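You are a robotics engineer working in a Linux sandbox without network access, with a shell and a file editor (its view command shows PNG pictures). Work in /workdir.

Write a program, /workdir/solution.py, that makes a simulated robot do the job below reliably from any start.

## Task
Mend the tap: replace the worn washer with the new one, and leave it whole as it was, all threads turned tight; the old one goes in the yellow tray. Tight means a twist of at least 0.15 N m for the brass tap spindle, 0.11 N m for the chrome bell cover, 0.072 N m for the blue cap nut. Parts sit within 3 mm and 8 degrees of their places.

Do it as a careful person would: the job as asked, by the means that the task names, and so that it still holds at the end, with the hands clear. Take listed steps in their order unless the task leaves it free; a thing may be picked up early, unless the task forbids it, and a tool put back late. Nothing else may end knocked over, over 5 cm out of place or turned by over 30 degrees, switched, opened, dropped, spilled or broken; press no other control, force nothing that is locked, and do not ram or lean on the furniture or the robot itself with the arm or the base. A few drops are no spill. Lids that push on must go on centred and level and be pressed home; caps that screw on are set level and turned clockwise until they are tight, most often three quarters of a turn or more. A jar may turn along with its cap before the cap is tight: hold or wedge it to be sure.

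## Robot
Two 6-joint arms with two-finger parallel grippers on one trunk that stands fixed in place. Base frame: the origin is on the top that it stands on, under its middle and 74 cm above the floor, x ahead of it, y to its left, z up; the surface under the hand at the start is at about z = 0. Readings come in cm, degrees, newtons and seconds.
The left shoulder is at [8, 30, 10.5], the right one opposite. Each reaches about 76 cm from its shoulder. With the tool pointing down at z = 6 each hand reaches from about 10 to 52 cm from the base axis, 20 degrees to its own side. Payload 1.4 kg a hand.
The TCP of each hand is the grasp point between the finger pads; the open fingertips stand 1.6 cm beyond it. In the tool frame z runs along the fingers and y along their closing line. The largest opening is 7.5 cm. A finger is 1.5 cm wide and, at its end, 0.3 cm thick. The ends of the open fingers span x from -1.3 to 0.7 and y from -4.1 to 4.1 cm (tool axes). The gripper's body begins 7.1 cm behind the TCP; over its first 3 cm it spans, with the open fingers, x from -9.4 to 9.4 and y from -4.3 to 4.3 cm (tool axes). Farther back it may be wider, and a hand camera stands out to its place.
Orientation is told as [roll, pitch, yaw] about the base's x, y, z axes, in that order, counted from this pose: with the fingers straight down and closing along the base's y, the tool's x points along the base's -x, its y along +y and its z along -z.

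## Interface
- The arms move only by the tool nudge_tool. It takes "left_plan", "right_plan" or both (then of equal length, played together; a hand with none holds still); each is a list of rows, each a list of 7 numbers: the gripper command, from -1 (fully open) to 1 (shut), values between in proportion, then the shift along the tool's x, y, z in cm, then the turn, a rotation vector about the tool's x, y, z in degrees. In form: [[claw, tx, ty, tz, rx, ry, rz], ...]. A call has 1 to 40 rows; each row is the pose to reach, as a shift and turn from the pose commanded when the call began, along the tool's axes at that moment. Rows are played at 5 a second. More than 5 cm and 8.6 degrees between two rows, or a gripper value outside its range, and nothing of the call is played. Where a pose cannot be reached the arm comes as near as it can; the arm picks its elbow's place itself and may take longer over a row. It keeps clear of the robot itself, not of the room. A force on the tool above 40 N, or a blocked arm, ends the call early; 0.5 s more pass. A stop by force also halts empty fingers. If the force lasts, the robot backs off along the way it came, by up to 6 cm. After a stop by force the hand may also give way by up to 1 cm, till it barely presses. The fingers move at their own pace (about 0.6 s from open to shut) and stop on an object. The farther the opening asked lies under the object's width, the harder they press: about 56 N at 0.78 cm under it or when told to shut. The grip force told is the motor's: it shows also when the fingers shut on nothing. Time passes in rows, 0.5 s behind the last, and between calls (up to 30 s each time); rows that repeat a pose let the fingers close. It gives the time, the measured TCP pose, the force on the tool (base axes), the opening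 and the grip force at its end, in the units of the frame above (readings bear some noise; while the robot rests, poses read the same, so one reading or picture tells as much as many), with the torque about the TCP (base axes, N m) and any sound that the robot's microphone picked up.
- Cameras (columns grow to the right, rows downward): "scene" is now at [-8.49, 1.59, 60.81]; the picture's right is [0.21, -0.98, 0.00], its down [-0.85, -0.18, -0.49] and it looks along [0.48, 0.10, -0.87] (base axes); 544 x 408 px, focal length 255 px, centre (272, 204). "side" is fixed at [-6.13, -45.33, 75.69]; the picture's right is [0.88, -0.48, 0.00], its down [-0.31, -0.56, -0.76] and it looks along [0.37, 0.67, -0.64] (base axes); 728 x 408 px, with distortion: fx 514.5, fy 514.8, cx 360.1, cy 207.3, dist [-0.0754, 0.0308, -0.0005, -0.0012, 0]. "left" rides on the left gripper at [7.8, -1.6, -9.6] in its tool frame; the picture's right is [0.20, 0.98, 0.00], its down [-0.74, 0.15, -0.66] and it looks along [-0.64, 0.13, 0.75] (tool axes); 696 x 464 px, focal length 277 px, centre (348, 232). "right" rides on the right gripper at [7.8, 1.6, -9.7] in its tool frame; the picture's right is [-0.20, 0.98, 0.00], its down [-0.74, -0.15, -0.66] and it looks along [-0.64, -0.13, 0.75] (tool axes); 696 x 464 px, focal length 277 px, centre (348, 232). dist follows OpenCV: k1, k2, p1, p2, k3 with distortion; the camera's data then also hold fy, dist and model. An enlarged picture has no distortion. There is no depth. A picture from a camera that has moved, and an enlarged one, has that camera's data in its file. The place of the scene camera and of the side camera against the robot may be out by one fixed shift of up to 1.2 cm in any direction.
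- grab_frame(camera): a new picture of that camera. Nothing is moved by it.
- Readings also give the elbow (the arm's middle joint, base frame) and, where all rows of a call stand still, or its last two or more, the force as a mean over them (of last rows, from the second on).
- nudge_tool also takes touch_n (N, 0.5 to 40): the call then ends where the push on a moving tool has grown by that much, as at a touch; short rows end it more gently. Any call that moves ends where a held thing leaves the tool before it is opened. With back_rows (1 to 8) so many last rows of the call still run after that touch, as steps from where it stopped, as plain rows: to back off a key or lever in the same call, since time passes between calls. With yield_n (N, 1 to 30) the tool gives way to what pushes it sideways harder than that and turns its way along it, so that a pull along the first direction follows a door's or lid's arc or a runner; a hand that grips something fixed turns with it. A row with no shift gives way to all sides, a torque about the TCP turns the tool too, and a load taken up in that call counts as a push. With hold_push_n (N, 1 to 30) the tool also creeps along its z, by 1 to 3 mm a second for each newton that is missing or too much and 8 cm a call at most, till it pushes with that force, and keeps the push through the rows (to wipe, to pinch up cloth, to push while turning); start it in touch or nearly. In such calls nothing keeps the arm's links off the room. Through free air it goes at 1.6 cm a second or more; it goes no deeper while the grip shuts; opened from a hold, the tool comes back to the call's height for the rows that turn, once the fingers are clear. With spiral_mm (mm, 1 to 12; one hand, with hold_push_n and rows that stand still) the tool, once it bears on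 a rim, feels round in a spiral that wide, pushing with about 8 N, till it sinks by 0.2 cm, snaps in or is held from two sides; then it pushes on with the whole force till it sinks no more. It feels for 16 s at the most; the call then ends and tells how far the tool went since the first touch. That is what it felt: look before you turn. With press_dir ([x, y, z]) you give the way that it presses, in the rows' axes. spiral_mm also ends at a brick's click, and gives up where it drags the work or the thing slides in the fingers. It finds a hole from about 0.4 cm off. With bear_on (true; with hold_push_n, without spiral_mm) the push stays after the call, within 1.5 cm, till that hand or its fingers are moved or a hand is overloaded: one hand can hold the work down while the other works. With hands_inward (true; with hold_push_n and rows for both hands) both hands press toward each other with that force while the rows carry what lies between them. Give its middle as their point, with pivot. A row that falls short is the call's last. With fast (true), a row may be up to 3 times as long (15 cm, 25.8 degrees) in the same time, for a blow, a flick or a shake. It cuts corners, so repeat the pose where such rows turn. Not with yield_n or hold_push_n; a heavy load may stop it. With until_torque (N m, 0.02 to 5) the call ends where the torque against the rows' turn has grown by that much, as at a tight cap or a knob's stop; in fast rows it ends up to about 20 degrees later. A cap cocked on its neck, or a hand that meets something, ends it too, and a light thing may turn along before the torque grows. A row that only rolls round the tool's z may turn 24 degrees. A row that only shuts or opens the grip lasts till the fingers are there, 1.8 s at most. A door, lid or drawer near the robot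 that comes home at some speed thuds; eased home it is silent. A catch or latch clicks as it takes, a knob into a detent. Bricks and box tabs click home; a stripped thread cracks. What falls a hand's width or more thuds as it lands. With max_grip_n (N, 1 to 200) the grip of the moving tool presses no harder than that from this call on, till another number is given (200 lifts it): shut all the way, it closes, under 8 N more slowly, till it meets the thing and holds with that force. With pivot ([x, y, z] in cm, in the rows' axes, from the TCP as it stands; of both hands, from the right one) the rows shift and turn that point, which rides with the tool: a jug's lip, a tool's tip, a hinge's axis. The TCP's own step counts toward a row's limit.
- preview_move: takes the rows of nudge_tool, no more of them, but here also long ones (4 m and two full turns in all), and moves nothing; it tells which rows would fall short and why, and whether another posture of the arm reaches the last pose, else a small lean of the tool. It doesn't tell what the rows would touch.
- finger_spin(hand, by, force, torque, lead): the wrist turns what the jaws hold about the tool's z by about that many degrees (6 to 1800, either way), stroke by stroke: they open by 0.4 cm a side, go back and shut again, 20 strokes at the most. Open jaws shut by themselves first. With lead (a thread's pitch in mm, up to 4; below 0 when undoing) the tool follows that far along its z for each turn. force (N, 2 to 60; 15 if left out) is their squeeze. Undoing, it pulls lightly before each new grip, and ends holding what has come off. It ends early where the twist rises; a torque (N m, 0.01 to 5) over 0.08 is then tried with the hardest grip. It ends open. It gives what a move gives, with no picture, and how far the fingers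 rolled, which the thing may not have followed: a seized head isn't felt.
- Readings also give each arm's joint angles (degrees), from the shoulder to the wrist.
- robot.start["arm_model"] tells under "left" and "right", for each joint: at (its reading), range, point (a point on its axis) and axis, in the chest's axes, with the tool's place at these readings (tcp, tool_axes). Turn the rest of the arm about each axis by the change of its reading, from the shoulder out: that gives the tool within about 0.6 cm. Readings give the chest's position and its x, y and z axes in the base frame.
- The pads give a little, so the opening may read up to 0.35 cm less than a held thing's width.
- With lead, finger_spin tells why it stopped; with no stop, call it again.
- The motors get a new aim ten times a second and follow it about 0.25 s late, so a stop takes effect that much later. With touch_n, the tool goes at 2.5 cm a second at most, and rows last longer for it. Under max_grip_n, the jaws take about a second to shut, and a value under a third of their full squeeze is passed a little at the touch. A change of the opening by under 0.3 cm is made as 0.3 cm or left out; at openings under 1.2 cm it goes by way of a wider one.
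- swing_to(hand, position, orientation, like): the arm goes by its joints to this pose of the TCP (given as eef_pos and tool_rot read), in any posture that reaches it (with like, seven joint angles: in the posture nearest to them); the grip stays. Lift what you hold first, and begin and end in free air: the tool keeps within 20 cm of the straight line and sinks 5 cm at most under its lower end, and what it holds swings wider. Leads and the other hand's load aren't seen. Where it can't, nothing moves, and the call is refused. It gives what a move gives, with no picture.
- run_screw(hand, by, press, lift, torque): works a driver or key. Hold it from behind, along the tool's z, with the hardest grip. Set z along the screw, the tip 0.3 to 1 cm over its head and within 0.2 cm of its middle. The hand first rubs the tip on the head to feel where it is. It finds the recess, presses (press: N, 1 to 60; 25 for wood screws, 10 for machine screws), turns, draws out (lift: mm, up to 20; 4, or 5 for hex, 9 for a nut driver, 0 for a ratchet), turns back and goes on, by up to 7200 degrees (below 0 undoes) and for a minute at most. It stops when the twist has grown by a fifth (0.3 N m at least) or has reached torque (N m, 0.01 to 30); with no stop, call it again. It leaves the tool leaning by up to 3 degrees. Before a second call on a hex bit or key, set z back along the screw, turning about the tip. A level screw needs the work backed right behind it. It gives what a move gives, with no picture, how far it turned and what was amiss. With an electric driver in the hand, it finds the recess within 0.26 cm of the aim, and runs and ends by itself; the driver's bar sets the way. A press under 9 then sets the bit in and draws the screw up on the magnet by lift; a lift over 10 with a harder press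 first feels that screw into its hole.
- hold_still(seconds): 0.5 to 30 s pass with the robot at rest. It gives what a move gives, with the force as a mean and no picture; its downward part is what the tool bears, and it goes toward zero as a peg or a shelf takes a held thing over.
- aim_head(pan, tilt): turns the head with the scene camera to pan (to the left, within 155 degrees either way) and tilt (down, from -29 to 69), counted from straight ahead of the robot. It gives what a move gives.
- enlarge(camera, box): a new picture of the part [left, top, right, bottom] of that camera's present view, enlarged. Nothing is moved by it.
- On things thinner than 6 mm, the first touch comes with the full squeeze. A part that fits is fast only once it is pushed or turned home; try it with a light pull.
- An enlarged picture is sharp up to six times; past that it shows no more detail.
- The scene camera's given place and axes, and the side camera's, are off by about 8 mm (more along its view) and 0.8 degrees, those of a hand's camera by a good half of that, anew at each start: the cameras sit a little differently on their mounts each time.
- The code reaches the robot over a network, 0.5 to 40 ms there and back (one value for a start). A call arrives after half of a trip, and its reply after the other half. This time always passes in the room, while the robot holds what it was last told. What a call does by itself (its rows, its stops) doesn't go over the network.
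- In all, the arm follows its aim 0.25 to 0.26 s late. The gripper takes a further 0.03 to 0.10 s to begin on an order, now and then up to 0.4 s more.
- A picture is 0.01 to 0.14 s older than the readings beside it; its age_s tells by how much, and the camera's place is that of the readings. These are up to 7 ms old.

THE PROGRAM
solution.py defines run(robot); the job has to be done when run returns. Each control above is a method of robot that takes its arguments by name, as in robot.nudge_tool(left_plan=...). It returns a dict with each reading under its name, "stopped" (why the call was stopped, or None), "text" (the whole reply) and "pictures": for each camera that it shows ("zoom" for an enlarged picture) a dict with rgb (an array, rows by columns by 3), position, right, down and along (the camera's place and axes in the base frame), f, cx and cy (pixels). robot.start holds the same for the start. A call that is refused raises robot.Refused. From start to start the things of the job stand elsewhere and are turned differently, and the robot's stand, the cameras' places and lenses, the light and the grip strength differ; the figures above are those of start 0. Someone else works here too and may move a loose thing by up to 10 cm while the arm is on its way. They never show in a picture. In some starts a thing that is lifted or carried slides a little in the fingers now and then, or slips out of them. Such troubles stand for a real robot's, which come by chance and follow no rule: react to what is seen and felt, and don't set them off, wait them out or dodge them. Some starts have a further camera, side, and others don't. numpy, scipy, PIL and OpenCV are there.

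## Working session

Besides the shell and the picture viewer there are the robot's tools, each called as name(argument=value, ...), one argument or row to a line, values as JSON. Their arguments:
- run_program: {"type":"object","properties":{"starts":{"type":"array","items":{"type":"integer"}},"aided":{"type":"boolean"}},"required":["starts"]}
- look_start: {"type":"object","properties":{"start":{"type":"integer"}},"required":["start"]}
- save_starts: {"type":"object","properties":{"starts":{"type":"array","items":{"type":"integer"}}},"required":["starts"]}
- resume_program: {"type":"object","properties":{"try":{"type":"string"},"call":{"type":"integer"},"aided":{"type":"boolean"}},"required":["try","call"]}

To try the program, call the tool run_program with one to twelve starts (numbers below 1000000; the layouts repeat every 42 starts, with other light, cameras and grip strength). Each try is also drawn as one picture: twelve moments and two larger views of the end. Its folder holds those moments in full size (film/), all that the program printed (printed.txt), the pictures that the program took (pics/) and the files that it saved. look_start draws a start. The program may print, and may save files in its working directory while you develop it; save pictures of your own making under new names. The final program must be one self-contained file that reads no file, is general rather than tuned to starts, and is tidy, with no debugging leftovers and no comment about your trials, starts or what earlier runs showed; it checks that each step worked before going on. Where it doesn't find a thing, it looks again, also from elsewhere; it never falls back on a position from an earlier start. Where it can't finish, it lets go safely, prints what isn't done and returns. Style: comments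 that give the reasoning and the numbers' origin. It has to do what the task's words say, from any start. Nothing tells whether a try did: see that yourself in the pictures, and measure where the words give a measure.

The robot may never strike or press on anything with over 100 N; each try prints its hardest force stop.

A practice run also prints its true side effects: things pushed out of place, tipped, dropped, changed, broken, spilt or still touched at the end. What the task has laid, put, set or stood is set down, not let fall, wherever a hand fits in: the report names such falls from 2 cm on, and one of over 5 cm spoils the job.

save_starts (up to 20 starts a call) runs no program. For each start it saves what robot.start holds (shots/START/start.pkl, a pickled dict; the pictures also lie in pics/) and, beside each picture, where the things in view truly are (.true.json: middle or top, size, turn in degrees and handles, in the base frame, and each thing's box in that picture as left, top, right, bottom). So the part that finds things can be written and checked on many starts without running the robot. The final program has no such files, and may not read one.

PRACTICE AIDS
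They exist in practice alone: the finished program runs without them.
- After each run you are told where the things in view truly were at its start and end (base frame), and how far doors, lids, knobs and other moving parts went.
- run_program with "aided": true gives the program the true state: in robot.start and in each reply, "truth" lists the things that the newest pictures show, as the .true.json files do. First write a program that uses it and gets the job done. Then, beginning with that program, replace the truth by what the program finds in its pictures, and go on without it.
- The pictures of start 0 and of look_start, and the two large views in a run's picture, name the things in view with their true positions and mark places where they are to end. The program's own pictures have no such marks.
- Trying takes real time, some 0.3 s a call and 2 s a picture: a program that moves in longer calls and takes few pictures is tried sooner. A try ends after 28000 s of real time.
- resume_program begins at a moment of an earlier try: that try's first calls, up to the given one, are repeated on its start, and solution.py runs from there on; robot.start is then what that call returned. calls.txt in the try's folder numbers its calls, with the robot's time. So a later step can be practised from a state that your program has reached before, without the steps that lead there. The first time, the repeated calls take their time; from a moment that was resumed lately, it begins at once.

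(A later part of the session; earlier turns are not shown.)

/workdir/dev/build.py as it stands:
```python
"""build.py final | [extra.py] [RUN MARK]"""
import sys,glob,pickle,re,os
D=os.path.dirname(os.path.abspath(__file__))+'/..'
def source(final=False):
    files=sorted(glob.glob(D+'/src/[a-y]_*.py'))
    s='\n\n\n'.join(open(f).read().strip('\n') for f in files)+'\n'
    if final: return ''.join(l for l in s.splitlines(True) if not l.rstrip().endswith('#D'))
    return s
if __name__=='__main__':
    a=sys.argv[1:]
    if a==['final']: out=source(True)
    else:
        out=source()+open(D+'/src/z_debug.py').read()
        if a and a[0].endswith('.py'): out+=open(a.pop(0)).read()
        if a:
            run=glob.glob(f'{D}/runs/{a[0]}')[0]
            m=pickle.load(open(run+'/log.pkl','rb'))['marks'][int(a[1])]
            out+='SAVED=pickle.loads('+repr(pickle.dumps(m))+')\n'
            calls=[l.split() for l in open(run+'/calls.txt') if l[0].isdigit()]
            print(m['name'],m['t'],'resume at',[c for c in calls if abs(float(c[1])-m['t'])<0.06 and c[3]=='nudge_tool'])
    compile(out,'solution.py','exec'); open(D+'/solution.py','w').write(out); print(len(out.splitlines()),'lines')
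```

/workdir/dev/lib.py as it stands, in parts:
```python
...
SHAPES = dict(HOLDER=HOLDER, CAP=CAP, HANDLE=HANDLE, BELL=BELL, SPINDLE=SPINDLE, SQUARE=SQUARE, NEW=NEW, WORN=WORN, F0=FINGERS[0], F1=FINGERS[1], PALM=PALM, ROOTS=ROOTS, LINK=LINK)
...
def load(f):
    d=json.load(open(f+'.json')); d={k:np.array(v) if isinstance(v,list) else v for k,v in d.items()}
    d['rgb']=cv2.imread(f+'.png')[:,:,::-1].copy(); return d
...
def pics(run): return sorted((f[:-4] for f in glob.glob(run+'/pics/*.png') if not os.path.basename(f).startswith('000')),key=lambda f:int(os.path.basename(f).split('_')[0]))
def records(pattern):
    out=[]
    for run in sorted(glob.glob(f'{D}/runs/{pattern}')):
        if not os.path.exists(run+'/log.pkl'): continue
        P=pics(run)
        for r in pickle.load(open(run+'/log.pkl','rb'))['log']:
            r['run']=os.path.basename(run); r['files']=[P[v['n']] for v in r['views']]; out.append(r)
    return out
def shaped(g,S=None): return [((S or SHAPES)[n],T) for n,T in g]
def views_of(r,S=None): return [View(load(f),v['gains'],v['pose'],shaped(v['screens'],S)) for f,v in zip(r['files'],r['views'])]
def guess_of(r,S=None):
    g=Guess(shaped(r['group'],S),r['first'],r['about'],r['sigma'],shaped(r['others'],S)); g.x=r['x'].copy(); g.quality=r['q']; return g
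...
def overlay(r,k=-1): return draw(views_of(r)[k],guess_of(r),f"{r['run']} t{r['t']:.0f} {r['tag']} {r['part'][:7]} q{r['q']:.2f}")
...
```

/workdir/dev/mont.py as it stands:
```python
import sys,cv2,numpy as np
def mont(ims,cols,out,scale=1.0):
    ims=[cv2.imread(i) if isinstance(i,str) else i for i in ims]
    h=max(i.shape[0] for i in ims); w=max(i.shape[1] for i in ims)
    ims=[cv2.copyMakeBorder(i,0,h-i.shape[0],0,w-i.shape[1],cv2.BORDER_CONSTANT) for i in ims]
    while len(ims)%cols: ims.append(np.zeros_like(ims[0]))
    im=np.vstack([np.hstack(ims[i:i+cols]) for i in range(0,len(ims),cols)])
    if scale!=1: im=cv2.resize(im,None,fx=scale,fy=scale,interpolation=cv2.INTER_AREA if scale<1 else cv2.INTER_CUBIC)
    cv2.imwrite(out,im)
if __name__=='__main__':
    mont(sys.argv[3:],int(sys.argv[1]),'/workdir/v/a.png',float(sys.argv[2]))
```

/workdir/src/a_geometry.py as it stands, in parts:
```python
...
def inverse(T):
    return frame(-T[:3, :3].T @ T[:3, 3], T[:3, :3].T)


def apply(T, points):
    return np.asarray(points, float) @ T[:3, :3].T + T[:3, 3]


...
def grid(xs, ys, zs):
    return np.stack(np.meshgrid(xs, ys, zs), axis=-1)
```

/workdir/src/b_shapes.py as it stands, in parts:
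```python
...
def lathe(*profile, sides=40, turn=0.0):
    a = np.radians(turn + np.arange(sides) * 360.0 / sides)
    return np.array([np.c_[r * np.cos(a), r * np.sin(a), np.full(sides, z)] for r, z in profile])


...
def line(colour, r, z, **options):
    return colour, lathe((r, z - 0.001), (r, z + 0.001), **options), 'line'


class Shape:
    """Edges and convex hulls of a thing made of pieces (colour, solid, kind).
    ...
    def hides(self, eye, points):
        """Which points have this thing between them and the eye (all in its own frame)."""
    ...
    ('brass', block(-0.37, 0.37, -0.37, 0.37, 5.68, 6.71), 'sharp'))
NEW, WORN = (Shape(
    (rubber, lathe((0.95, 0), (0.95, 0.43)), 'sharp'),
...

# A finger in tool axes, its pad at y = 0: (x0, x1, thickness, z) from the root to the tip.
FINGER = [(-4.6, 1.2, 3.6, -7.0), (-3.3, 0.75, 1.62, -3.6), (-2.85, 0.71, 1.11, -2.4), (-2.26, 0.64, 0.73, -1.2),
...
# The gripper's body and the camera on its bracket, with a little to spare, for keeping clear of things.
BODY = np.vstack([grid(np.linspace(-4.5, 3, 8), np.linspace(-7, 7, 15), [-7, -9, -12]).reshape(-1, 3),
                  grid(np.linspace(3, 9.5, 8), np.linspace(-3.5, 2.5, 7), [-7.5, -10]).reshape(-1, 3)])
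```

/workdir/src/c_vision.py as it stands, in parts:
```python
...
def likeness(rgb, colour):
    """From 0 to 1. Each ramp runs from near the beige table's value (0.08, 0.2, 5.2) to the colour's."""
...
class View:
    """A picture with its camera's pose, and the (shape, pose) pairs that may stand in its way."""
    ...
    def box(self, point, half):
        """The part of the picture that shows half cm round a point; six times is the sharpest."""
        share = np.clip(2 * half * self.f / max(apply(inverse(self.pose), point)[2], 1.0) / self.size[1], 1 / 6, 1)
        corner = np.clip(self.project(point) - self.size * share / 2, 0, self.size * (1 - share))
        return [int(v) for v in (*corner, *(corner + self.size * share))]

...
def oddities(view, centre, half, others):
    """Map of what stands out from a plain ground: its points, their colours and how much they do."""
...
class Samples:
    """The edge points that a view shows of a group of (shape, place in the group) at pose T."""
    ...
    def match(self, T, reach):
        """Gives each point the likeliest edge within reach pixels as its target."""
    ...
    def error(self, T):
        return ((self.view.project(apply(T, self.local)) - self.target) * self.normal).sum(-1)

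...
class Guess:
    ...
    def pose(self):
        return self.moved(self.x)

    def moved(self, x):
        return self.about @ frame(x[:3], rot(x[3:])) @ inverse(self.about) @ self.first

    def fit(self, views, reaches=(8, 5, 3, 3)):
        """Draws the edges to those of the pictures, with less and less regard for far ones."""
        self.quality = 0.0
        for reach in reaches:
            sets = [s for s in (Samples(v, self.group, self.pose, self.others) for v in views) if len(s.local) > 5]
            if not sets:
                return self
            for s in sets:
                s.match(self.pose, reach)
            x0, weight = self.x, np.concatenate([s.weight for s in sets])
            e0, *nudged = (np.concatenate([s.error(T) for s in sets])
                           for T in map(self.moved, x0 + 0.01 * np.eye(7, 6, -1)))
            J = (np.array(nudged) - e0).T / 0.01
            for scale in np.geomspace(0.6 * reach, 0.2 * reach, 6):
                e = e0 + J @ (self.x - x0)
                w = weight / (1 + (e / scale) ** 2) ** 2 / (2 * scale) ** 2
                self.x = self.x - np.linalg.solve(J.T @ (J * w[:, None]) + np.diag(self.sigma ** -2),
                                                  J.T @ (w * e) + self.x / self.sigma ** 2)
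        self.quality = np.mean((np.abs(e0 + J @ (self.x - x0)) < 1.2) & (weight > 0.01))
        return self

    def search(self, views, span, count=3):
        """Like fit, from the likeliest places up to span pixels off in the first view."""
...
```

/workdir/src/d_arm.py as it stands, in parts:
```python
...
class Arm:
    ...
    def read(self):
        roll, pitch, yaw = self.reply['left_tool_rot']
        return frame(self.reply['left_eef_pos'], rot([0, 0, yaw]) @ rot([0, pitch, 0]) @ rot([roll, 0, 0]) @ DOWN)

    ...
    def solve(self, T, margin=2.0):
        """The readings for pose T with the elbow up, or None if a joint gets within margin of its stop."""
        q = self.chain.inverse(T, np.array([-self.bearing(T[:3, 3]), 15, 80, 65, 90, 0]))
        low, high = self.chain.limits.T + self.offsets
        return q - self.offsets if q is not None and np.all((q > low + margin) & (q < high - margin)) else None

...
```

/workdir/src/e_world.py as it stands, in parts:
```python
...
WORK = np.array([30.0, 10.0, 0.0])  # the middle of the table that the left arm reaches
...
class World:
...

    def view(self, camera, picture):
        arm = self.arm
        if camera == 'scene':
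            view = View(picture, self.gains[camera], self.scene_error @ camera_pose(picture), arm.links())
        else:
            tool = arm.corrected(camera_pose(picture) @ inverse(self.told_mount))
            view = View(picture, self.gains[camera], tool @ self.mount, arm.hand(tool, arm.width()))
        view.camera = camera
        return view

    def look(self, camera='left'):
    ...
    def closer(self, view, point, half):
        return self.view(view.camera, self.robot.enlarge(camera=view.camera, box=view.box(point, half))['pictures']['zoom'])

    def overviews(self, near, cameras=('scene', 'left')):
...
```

View /workdir/v/a.png

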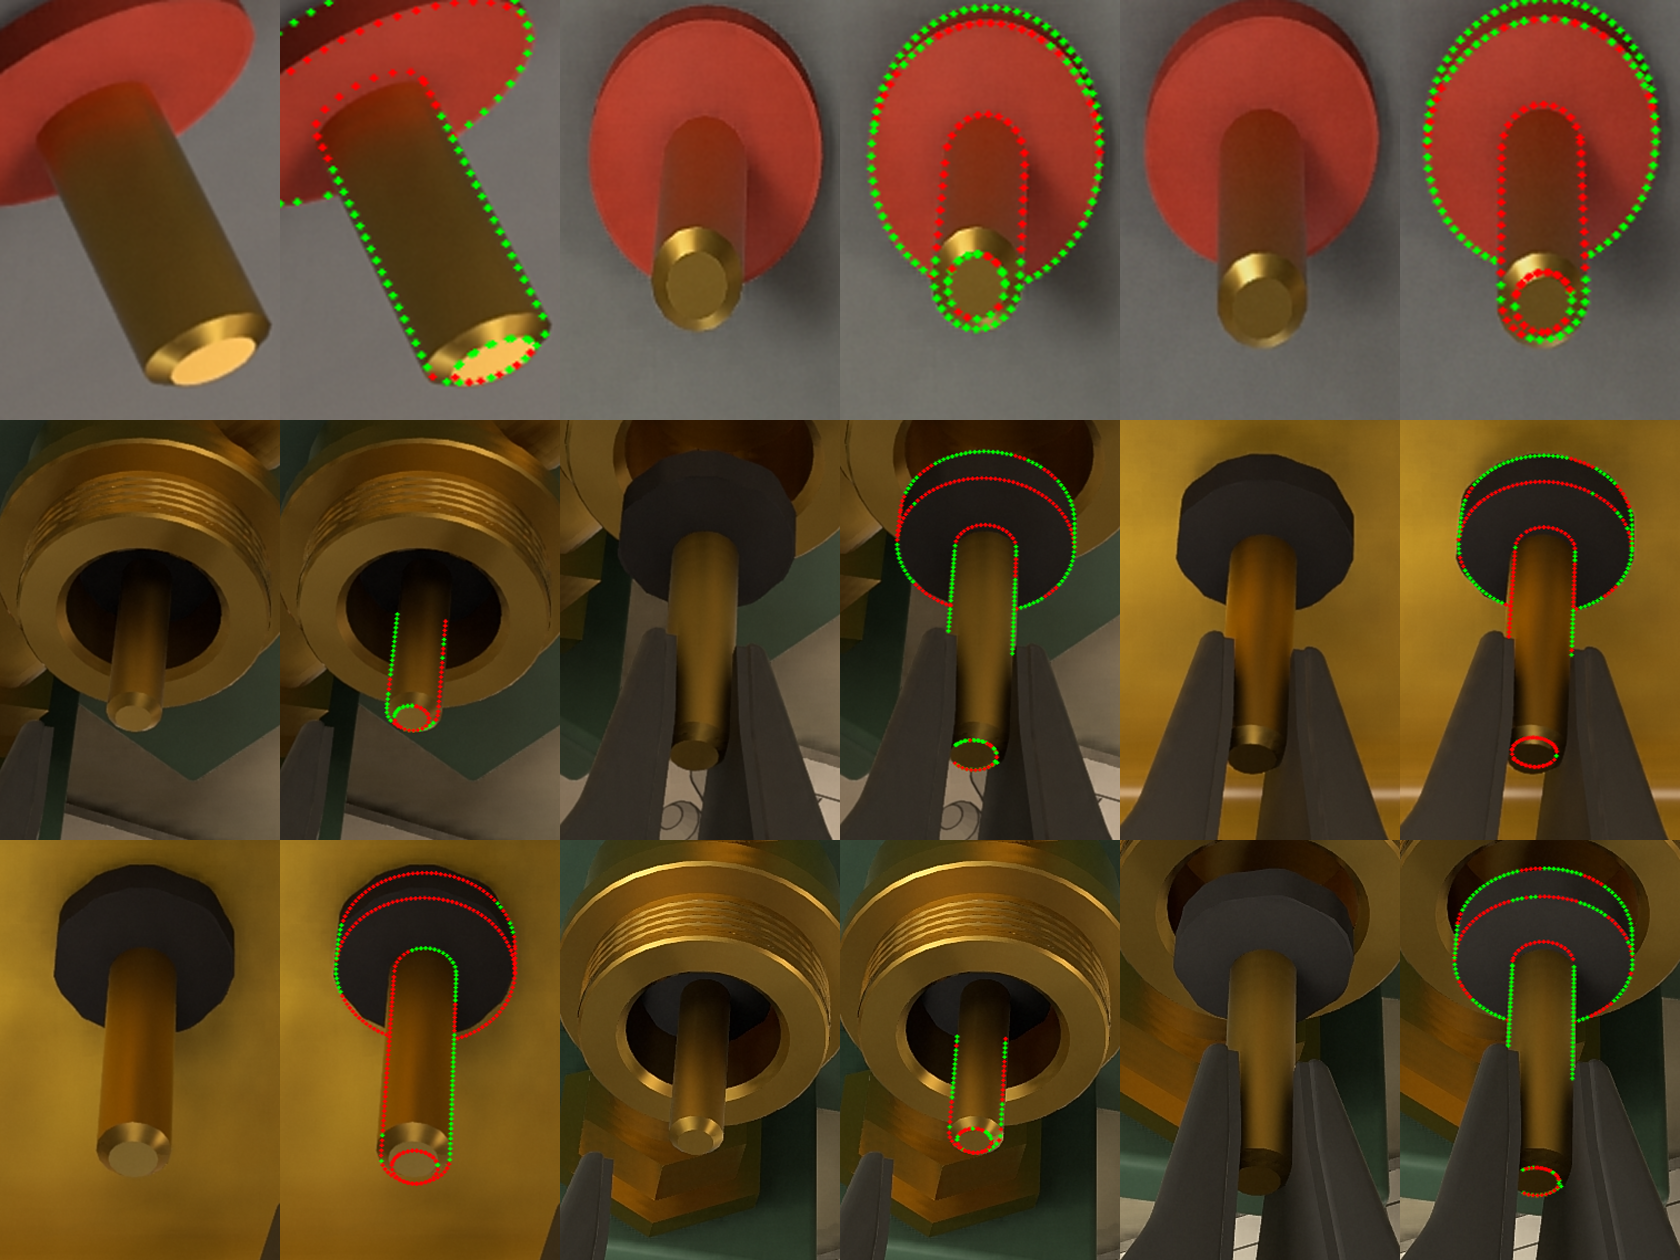

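```bash
cd /workdir/src; cat > ../dev/ed.py <<'E'
def sub(f,a,b):
    f='/workdir/src/'+f
    s=open(f).read(); assert s.count(a)==1,(f,a[:60],s.count(a)); open(f,'w').write(s.replace(a,b))
def block(f,start,end,new):
    """replace from `start` up to (not including) `end`"""
    f='/workdir/src/'+f
    s=open(f).read(); assert s.count(start)==1,(f,start,s.count(start)); i=s.index(start); j=s.index(end,i+1) if end else len(s)
    open(f,'w').write(s[:i]+new+s[j:])
E
python3 - <<'E'
import sys; sys.path.insert(0,'/workdir/dev')
from ed import *
block('b_shapes.py','NEW, WORN = (Shape(','# A finger in tool axes','''# The washers' polished stems mirror what is round them, as chrome does.
NEW = Shape(
    ('red', lathe((0.95, 0), (0.95, 0.43)), 'sharp'),
    ('chrome', lathe((0.33, 0.43), (0.33, 3.23), (0.22, 3.35), sides=24), 'round'),
    line('chrome', 0.22, 3.35))
WORN = Shape(
    ('dark', lathe((0.93, 0), (0.93, 0.43)), 'round'),
    ('chrome', lathe((0.33, 0.43), (0.33, 3.23), (0.22, 3.35), sides=24), 'round'),
    line('chrome', 0.22, 3.35))

''')
block('b_shapes.py','BODY = np.vstack(',None,'''BODY = np.vstack([grid(np.linspace(-9.5, 2.5, 13), np.linspace(-6, 6, 13), [-7, -9.5, -12]).reshape(-1, 3),
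                  grid(np.linspace(3, 9.5, 8), np.linspace(-3.5, 2.5, 7), [-7.5, -10]).reshape(-1, 3)])
''')
sub('c_vision.py','< 1.2) & (weight > 0.01))','< 1.6) & (weight > 0.01))')
sub('e_world.py','''        view.camera = camera
        return view
''','''        view.camera, view.whole = camera, whole or view
        return view
''')
sub('e_world.py','def view(self, camera, picture):','def view(self, camera, picture, whole=None):')
sub('e_world.py','''        return self.view(view.camera, self.robot.enlarge(camera=view.camera, box=view.box(point, half))['pictures']['zoom'])
''','''        reply = self.robot.enlarge(camera=view.camera, box=view.whole.box(point, half))
        return self.view(view.camera, reply['pictures']['zoom'], view.whole)
''')
E
cat > ../dev/calib.py <<'E'
"""calib.py SHAPE RUNS TAGS FIXED... : refits the decimal literals of a shape on logged views"""
from lib import *
import re,lib
name,runs,tags=sys.argv[1:4]; fixed=sys.argv[4:]
src=open(D+'/src/b_shapes.py').read()
text=re.search(rf'^{name} = (Shape\(\n(?:    .*\n)+)',src,re.M).group(1)
lits=[l for l in dict.fromkeys(re.findall(r'(?<![\d.])\d+\.\d+',text)) if l not in fixed]
def make(p): return eval(re.sub(r'(?<![\d.])\d+\.\d+',lambda m: repr(float(p[lits.index(m.group())])) if m.group() in lits else m.group(),text),vars(lib))
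p0=np.array([float(l) for l in lits]); p=p0.copy()
R=[r for pat in runs.split(',') for r in records(pat) if r['tag'] in tags.split(',') and name in [n for n,_ in r['group']] and r['q']>0.25]
R=R[::max(1,len(R)//40)]; print(len(R),'records')
V=[views_of(r) for r in R]; X=[r['x'].copy() for r in R]
for it in range(5):
    S=dict(SHAPES); S[name]=base=make(p); alt=[make(p+0.004*e) for e in np.eye(len(p))]
    H=np.eye(len(p))/0.08**2; b=(p-p0)/0.08**2; Q=[]
    for k,(r,views) in enumerate(zip(R,V)):
        g=guess_of(r,S); g.x=X[k]; g.fit(views,(6,4,3) if it<2 else (4,3)); X[k]=g.x; Q.append(g.quality)
        Js,es,ws=[],[],[]
        for v in views:
            s=Samples(v,g.group,g.pose,g.others)
            if len(s.local)<6: continue
            reach=(7,5,4,3,3)[it]; s.match(g.pose,reach); e=s.error(g.pose); J=[(s.error(g.moved(g.x+d))-e)/0.01 for d in 0.01*np.eye(6)]
            local=s.local.copy(); i,t,gi=s.ident[:,0].astype(int),s.ident[:,1:2],s.ident[:,2].astype(int)
            for a in alt:
                s.local=local.copy()
                for n,(shape,place) in enumerate(g.group):
                    m=gi==n
                    if shape is base and m.any(): s.local[m]=apply(place,a.a[i[m]]+(a.b[i[m]]-a.a[i[m]])*t[m])
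                J.append((s.error(g.pose)-e)/0.004)
            sc=reach*0.45; Js.append(np.array(J).T); es.append(e); ws.append(s.weight/(1+(e/sc)**2)**2/(2*sc)**2)
        if not Js: continue
        J,e,w=np.vstack(Js),np.concatenate(es),np.concatenate(ws)
        A=J.T@(J*w[:,None]); c=J.T@(w*e); A[:6,:6]+=np.diag(g.sigma**-2.); c[:6]+=g.x/g.sigma**2
        K=A[6:,:6]@np.linalg.inv(A[:6,:6]); H+=A[6:,6:]-K@A[:6,6:]; b+=c[6:]-K@c[:6]
    p=p-np.linalg.solve(H,b); print(it,'q',np.round(np.percentile(Q,[0,25,50,75]),2))
print(' '.join(f'{l}->{v:.3f}({s:.3f})' for l,v,s in zip(lits,p,np.sqrt(np.diag(np.linalg.inv(H))))))
E
cd ../dev; (python3 calib.py NEW '025_*' find 0.95; python3 calib.py WORN '025_*' 'held,loose,on tap' 3.35; python3 calib.py CAP '025_*' 'held,loose,on tap' 1.01) > /tmp/c1.txt 2>&1 & python3 calib.py SPINDLE '025_*' 'held,loose,on tap' 1.386 ; python3 calib.py BELL '025_*' 'held,loose,on tap' 2.22;  python3 calib.py HANDLE '025_*' 'held,loose,on tap' 2.9; wait; cat /tmp/c1.txt
```

```text
8 records
0 q [0.63 0.74 0.76 0.78]
1 q [0.62 0.72 0.77 0.8 ]
2 q [0.63 0.75 0.77 0.79]
3 q [0.63 0.73 0.77 0.8 ]
4 q [0.62 0.74 0.76 0.79]
0.88->0.847(0.032) 0.64->0.649(0.039) 2.08->2.084(0.034) 0.89->0.892(0.008) 3.48->3.477(0.038) 0.56->0.562(0.005) 3.78->3.788(0.077) 5.68->5.660(0.035) 0.19->0.218(0.006) 6.71->6.734(0.050) 7.52->7.505(0.042) 0.14->0.162(0.048) 7.6->7.573(0.044)
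8 records
0 q [0.74 0.83 0.85 0.86]
1 q [0.77 0.84 0.85 0.88]
2 q [0.77 0.83 0.85 0.88]
3 q [0.77 0.83 0.85 0.88]
4 q [0.77 0.84 0.84 0.88]
2.21->2.209(0.014) 2.34->2.353(0.024) 1.41->1.413(0.027) 4.30->4.291(0.046) 1.08->1.072(0.008) 4.7->4.696(0.025) 0.66->0.656(0.009)
8 records
0 q [0.78 0.8  0.81 0.87]
1 q [0.82 0.83 0.84 0.89]
2 q [0.83 0.84 0.85 0.9 ]
3 q [0.82 0.83 0.85 0.9 ]
4 q [0.82 0.84 0.86 0.89]
1.05->1.057(0.017) 1.14->1.133(0.017) 0.09->0.111(0.057) 1.11->1.074(0.054) 1.2->1.205(0.030) 0.54->0.537(0.015) 0.43->0.440(0.026) 0.9->0.901(0.080) 0.38->0.382(0.013) 1.80->1.806(0.044) 0.55->0.552(0.009) 2.22->2.213(0.042) 2.59->2.604(0.027) 0.31->0.307(0.021) 0.6->0.588(0.025)
6 records
0 q [0.57 0.65 0.7  0.71]
1 q [0.63 0.73 0.78 0.82]
2 q [0.68 0.76 0.78 0.83]
3 q [0.67 0.75 0.79 0.83]
4 q [0.69 0.75 0.79 0.84]
0.43->0.433(0.022) 0.33->0.348(0.009) 3.23->3.240(0.052) 0.22->0.229(0.020) 3.35->3.376(0.036)
8 records
0 q [0.6  0.62 0.66 0.73]
1 q [0.71 0.76 0.77 0.83]
2 q [0.69 0.77 0.79 0.85]
3 q [0.7  0.78 0.79 0.85]
4 q [0.69 0.78 0.79 0.85]
0.93->0.937(0.007) 0.43->0.424(0.019) 0.33->0.355(0.006) 3.23->3.223(0.031) 0.22->0.231(0.010)
8 records
0 q [0.33 0.48 0.57 0.73]
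1 q [0.33 0.48 0.6  0.76]
2 q [0.36 0.49 0.61 0.73]
3 q [0.38 0.49 0.6  0.74]
4 q [0.37 0.51 0.62 0.73]
0.77->0.741(0.030) 0.25->0.263(0.028) 1.08->1.080(0.037) 0.93->0.931(0.038) 1.23->1.229(0.071) 0.86->0.860(0.018) 1.38->1.371(0.032) 0.65->0.660(0.064) 1.52->1.530(0.053) 0.5->0.514(0.063) 1.63->1.651(0.053) 0.1->0.100(0.080) 1.8->1.800(0.080)
```

```bash
cd /workdir; ls runs/025_start29/pics/*.png | xargs -n1 basename | tr '\n' ' '; python3 - <<'E'
import sys; sys.path.insert(0,'/workdir/dev')
from lib import *
P=pics('/workdir/runs/025_start29')
sel=[p for p in P if int(os.path.basename(p).split('_')[0])>=36 and ('left' in p or 'scene' in p)]
mont([p+'.png' for p in sel][:12],4,'/workdir/v/a.png',0.6)
E
```

```text
000_left.png 000_right.png 000_scene.png 000_side.png 001_scene.png 002_zoom.png 003_zoom.png 006_left.png 007_zoom.png 010_left.png 012_left.png 016_scene.png 017_zoom.png 018_zoom.png 020_left.png 021_zoom.png 024_left.png 026_left.png 029_left.png 030_scene.png 031_zoom.png 032_zoom.png 033_scene.png 034_zoom.png 035_left.png 036_scene.png 037_zoom.png 038_zoom.png 039_left.png 041_scene.png 042_zoom.png 043_zoom.png 044_left.png 046_scene.png 047_zoom.png 048_zoom.png 049_left.png 051_scene.png 052_zoom.png 053_zoom.png 054_left.png 056_scene.png 057_zoom.png 058_zoom.png 059_left.png 061_scene.png 062_zoom.png 063_zoom.png 064_left.png 
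```

View /workdir/v/a.png

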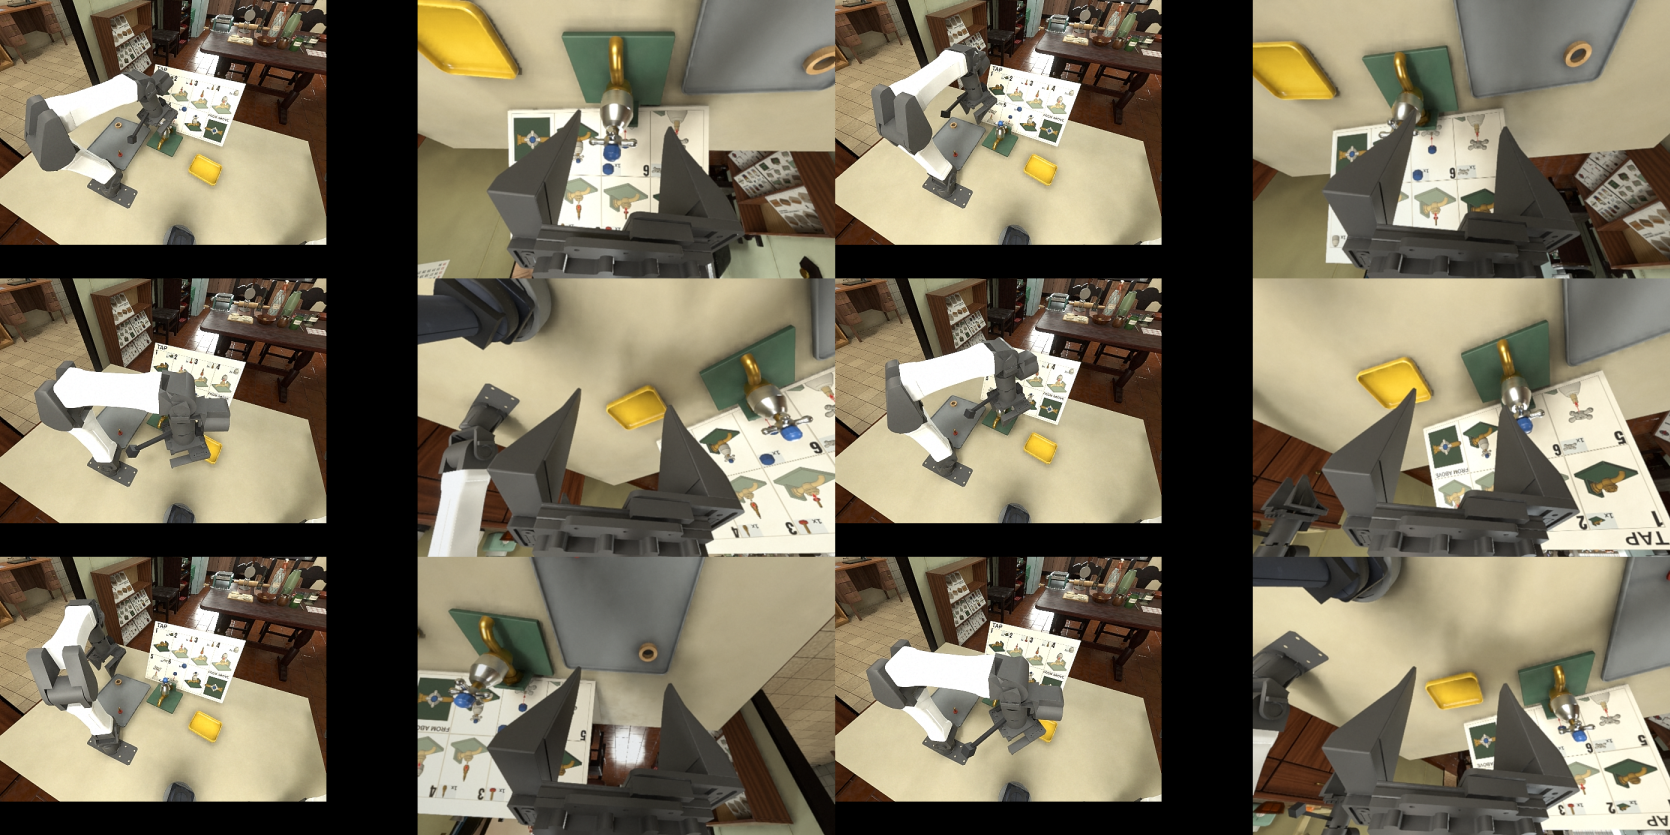

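```bash
cd /workdir; python3 - <<'E'
import sys; sys.path.insert(0,'/workdir/dev')
from lib import *
for r in records('025_*'):
    if r['tag'] in('survey','find_tap'): print(r['run'],r['t'],r['tag'],round(r['q'],2),r['views'][0]['gains'])
R=[r for r in records('025_start29') if r['tag']=='survey']
ims=[]
for r in (R[0],R[3]):
    v=views_of(r)[0]; ims.append(np.clip(v.rgb,0,255).astype(np.uint8)[:,:,::-1]); ims.append(overlay(r))
mont(ims,2,'/workdir/v/a.png')
r=[r for r in records('025_start29') if r['tag']=='find'][0]; v=views_of(r)[0]
print([ (bool(s.hides(apply(inverse(T),v.pose[:3,3]),apply(inverse(T),[[18.8,35.7,1]]))[0])) for s,T in v.screens])
E
```

```text
025_start13 0.0 find_tap 0.56 [1.04 1.01 1.01]
025_start13 4.5 survey 0.78 [1.24 1.3  1.34]
025_start13 7.4 survey 0.72 [1.24 1.3  1.34]
025_start13 11.5 survey 0.82 [1.24 1.3  1.34]
025_start13 14.3 survey 0.82 [1.24 1.3  1.34]
025_start13 14.3 find_tap 0.59 [1.04 1.01 1.01]
025_start29 0.0 find_tap 0.73 [0.87 0.85 0.85]
025_start29 4.7 survey 0.59 [1.07 1.05 1.06]
025_start29 7.7 survey 0.46 [1.07 1.05 1.06]
025_start29 11.8 survey 0.45 [1.07 1.05 1.06]
025_start29 14.4 find_tap 0.88 [0.87 0.85 0.85]
025_start29 17.7 survey 0.83 [1.03 0.99 1.01]
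025_start29 20.7 survey 0.74 [1.03 0.99 1.01]
025_start29 24.8 survey 0.62 [1.03 0.99 1.01]
025_start29 27.8 survey 0.83 [1.03 0.99 1.01]
025_start29 27.8 find_tap 0.55 [0.87 0.85 0.85]
025_start4 0.0 find_tap 0.74 [0.97 0.94 0.96]
025_start4 5.1 survey 0.88 [1.18 1.19 1.24]
025_start4 8.0 survey 0.78 [1.18 1.19 1.24]
025_start4 12.0 survey 0.83 [1.18 1.19 1.24]
025_start4 14.9 survey 0.84 [1.18 1.19 1.24]
025_start4 14.9 find_tap 0.77 [0.97 0.94 0.96]
025_start9 0.0 find_tap 0.83 [0.96 0.96 0.97]
025_start9 5.2 survey 0.72 [1.19 1.2  1.21]
025_start9 8.1 survey 0.68 [1.19 1.2  1.21]
025_start9 12.2 survey 0.59 [1.19 1.2  1.21]
025_start9 15.1 survey 0.82 [1.19 1.2  1.21]
025_start9 15.1 find_tap 0.8 [0.96 0.96 0.97]
[False, False, False, False, False, False, False, False, False, False, False, False, False, False, False, False, False, False, False, False]
```

View /workdir/v/a.png

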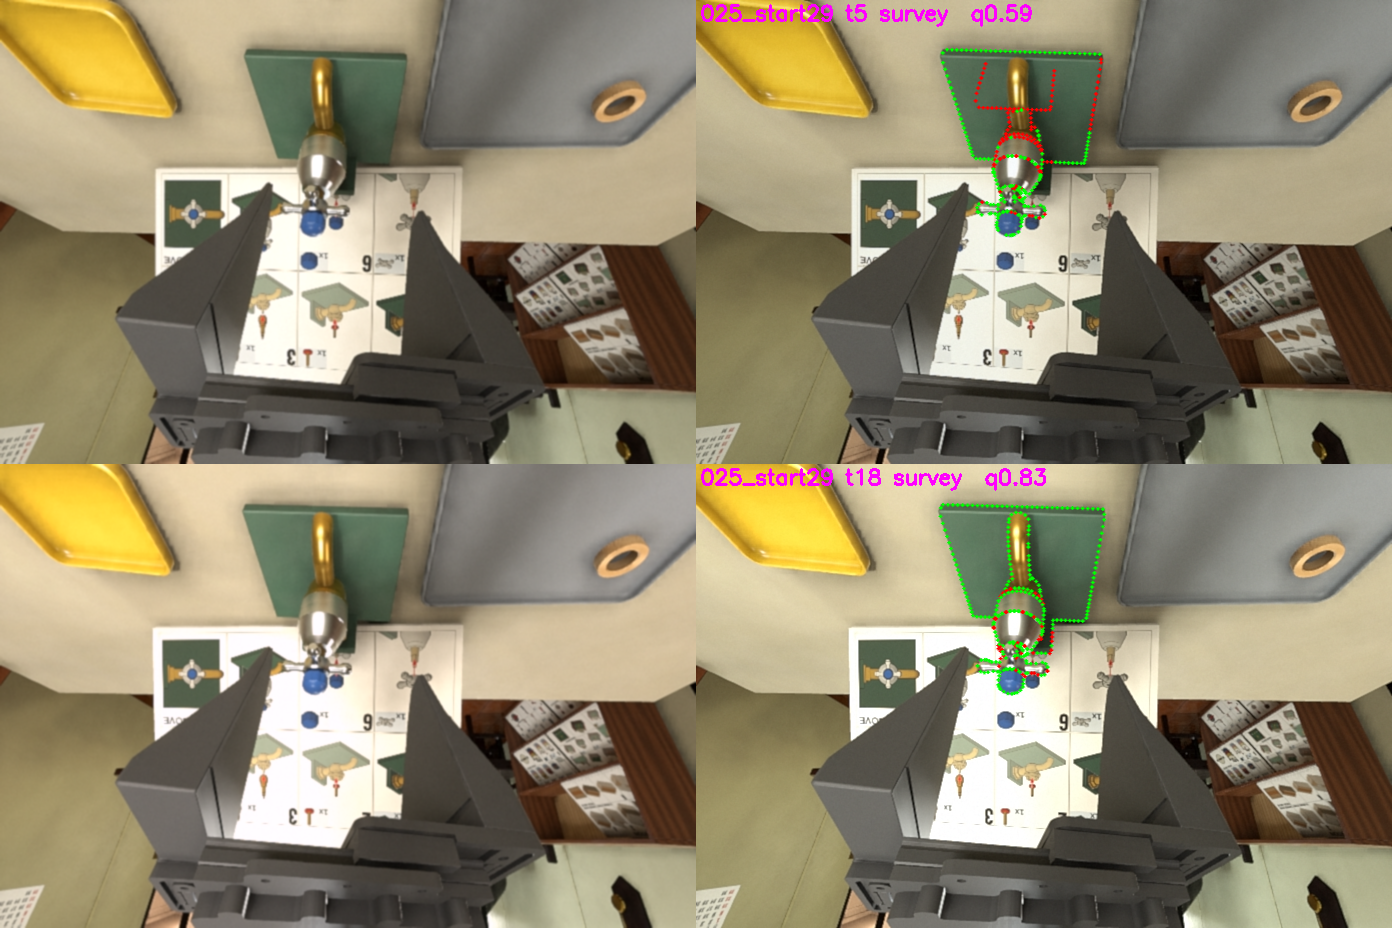

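```bash
cd /workdir; python3 - <<'E'
import sys; sys.path.insert(0,'/workdir/dev')
from lib import *
ims=[]
for run,n in (('025_start29','037'),('025_start29','057'),('025_start9','024')):
    r=[r for r in records(run) if r['tag']=='find'][0]; v0=r['views'][0]
    f=glob.glob(f'/workdir/runs/{run}/pics/{n}_*.png')
    if not f: print(os.listdir(f'/workdir/runs/{run}/pics')); continue
    v=View(load(f[0][:-4]),v0['gains'],v0['pose'],shaped(v0['screens']))
    pts,rgb,odd=oddities(v,WORK,28,[])
    like=likeness(rgb,'red'); 
    ims+=[np.asarray(v.picture['rgb'])[:,:,::-1],np.clip(rgb,0,255).astype(np.uint8)[:,:,::-1],cv2.cvtColor(np.clip(odd*4,0,255).astype(np.uint8),cv2.COLOR_GRAY2BGR),cv2.cvtColor((like*255).astype(np.uint8),cv2.COLOR_GRAY2BGR)]
mont([cv2.resize(i,(420,420)) for i in ims],4,'/workdir/v/a.png')
E
```

```text
['001_scene.png', '007_left.json', '050_zoom.json', '044_left.png', '019_scene.json', '022_zoom.json', '047_scene.json', '008_zoom.png', '000_scene.png', '003_zoom.json', '017_zoom.json', '031_scene.json', '036_zoom.json', '000_left.json', '028_left.png', '000_left.png', '022_zoom.png', '028_left.json', '041_scene.json', '010_left.json', '043_zoom.json', '021_scene.png', '002_zoom.json', '018_zoom.png', '047_scene.png', '050_zoom.png', '000_scene.json', '015_left.png', '048_zoom.json', '021_scene.json', '025_scene.json', '049_left.png', '045_zoom.png', '044_left.json', '041_scene.png', '013_left.json', '039_zoom.json', '016_scene.png', '029_zoom.png', '008_zoom.json', '013_left.png', '049_left.json', '016_scene.json', '027_zoom.json', '036_zoom.png', '037_zoom.png', '000_right.png', '023_left.json', '026_zoom.json', '035_scene.json', '027_zoom.png', '020_zoom.png', '023_left.png', '042_zoom.png', '032_zoom.json', '037_zoom.json', '010_left.png', '043_zoom.png',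 '045_zoom.json', '025_scene.png', '033_left.png', '032_zoom.png', '007_left.png', '048_zoom.png', '042_zoom.json', '015_left.json', '018_zoom.json', '029_zoom.json', '020_zoom.json', '038_left.json', '033_left.json', '039_zoom.png', '000_side.json', '031_scene.png', '038_left.png', '003_zoom.png', '017_zoom.png', '002_zoom.png', '026_zoom.png', '035_scene.png', '001_scene.json', '000_right.json', '000_side.png', '019_scene.png']
```

View /workdir/v/a.png

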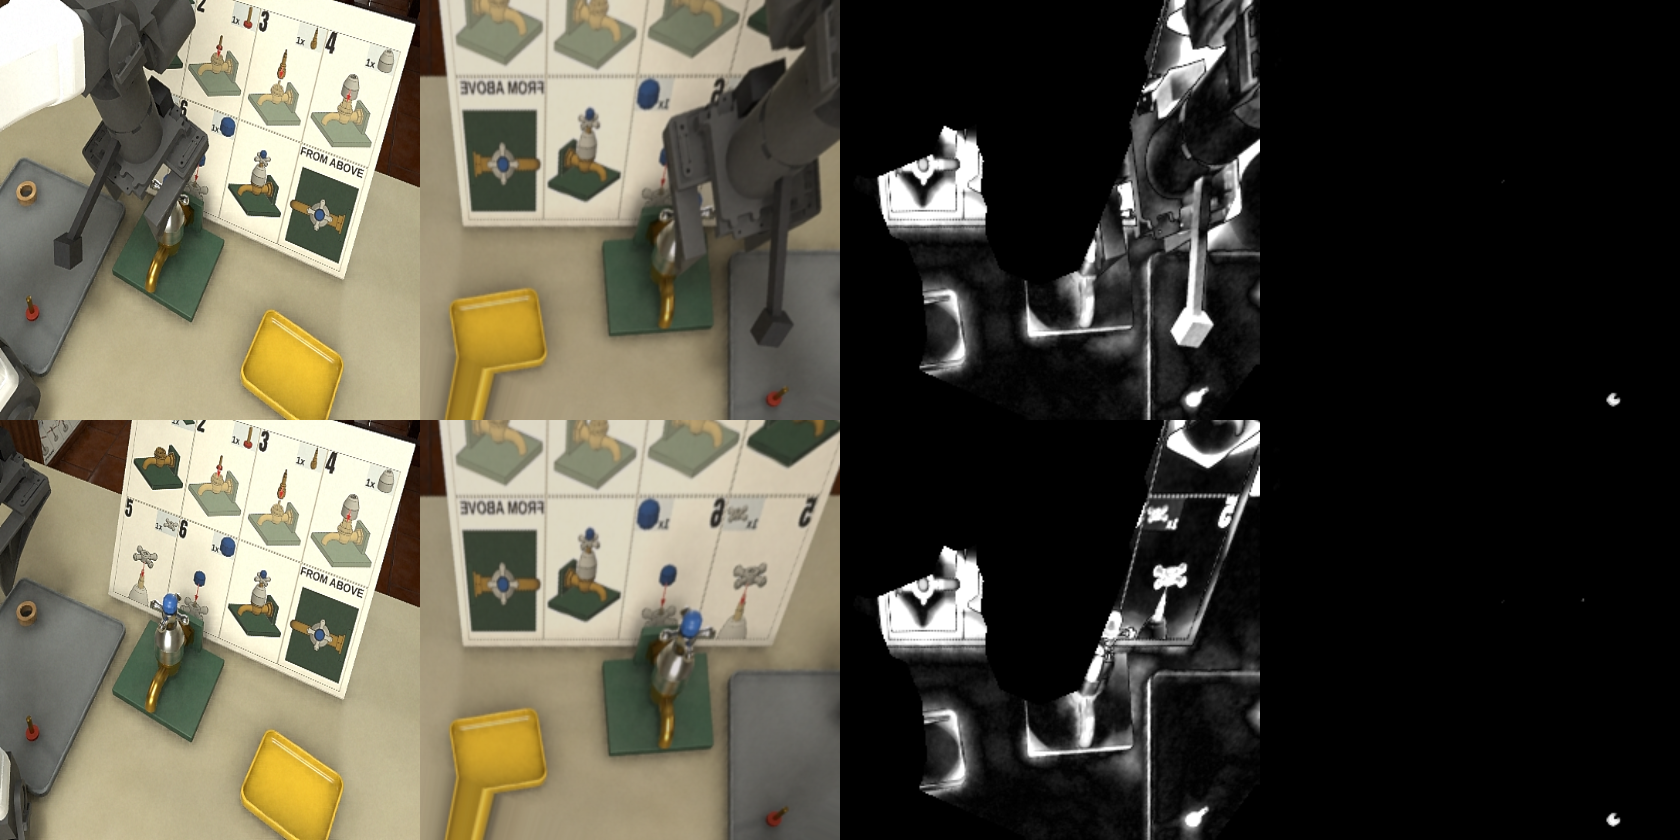

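```bash
cd /workdir; ls; wc -l src/*
```

```text
dev
pics
runs
shots
solution.py
src
start0
v
  112 src/a_geometry.py
  155 src/b_shapes.py
  254 src/c_vision.py
  175 src/d_arm.py
  300 src/e_world.py
  417 src/f_job.py
   91 src/z_debug.py
 1504 total
```

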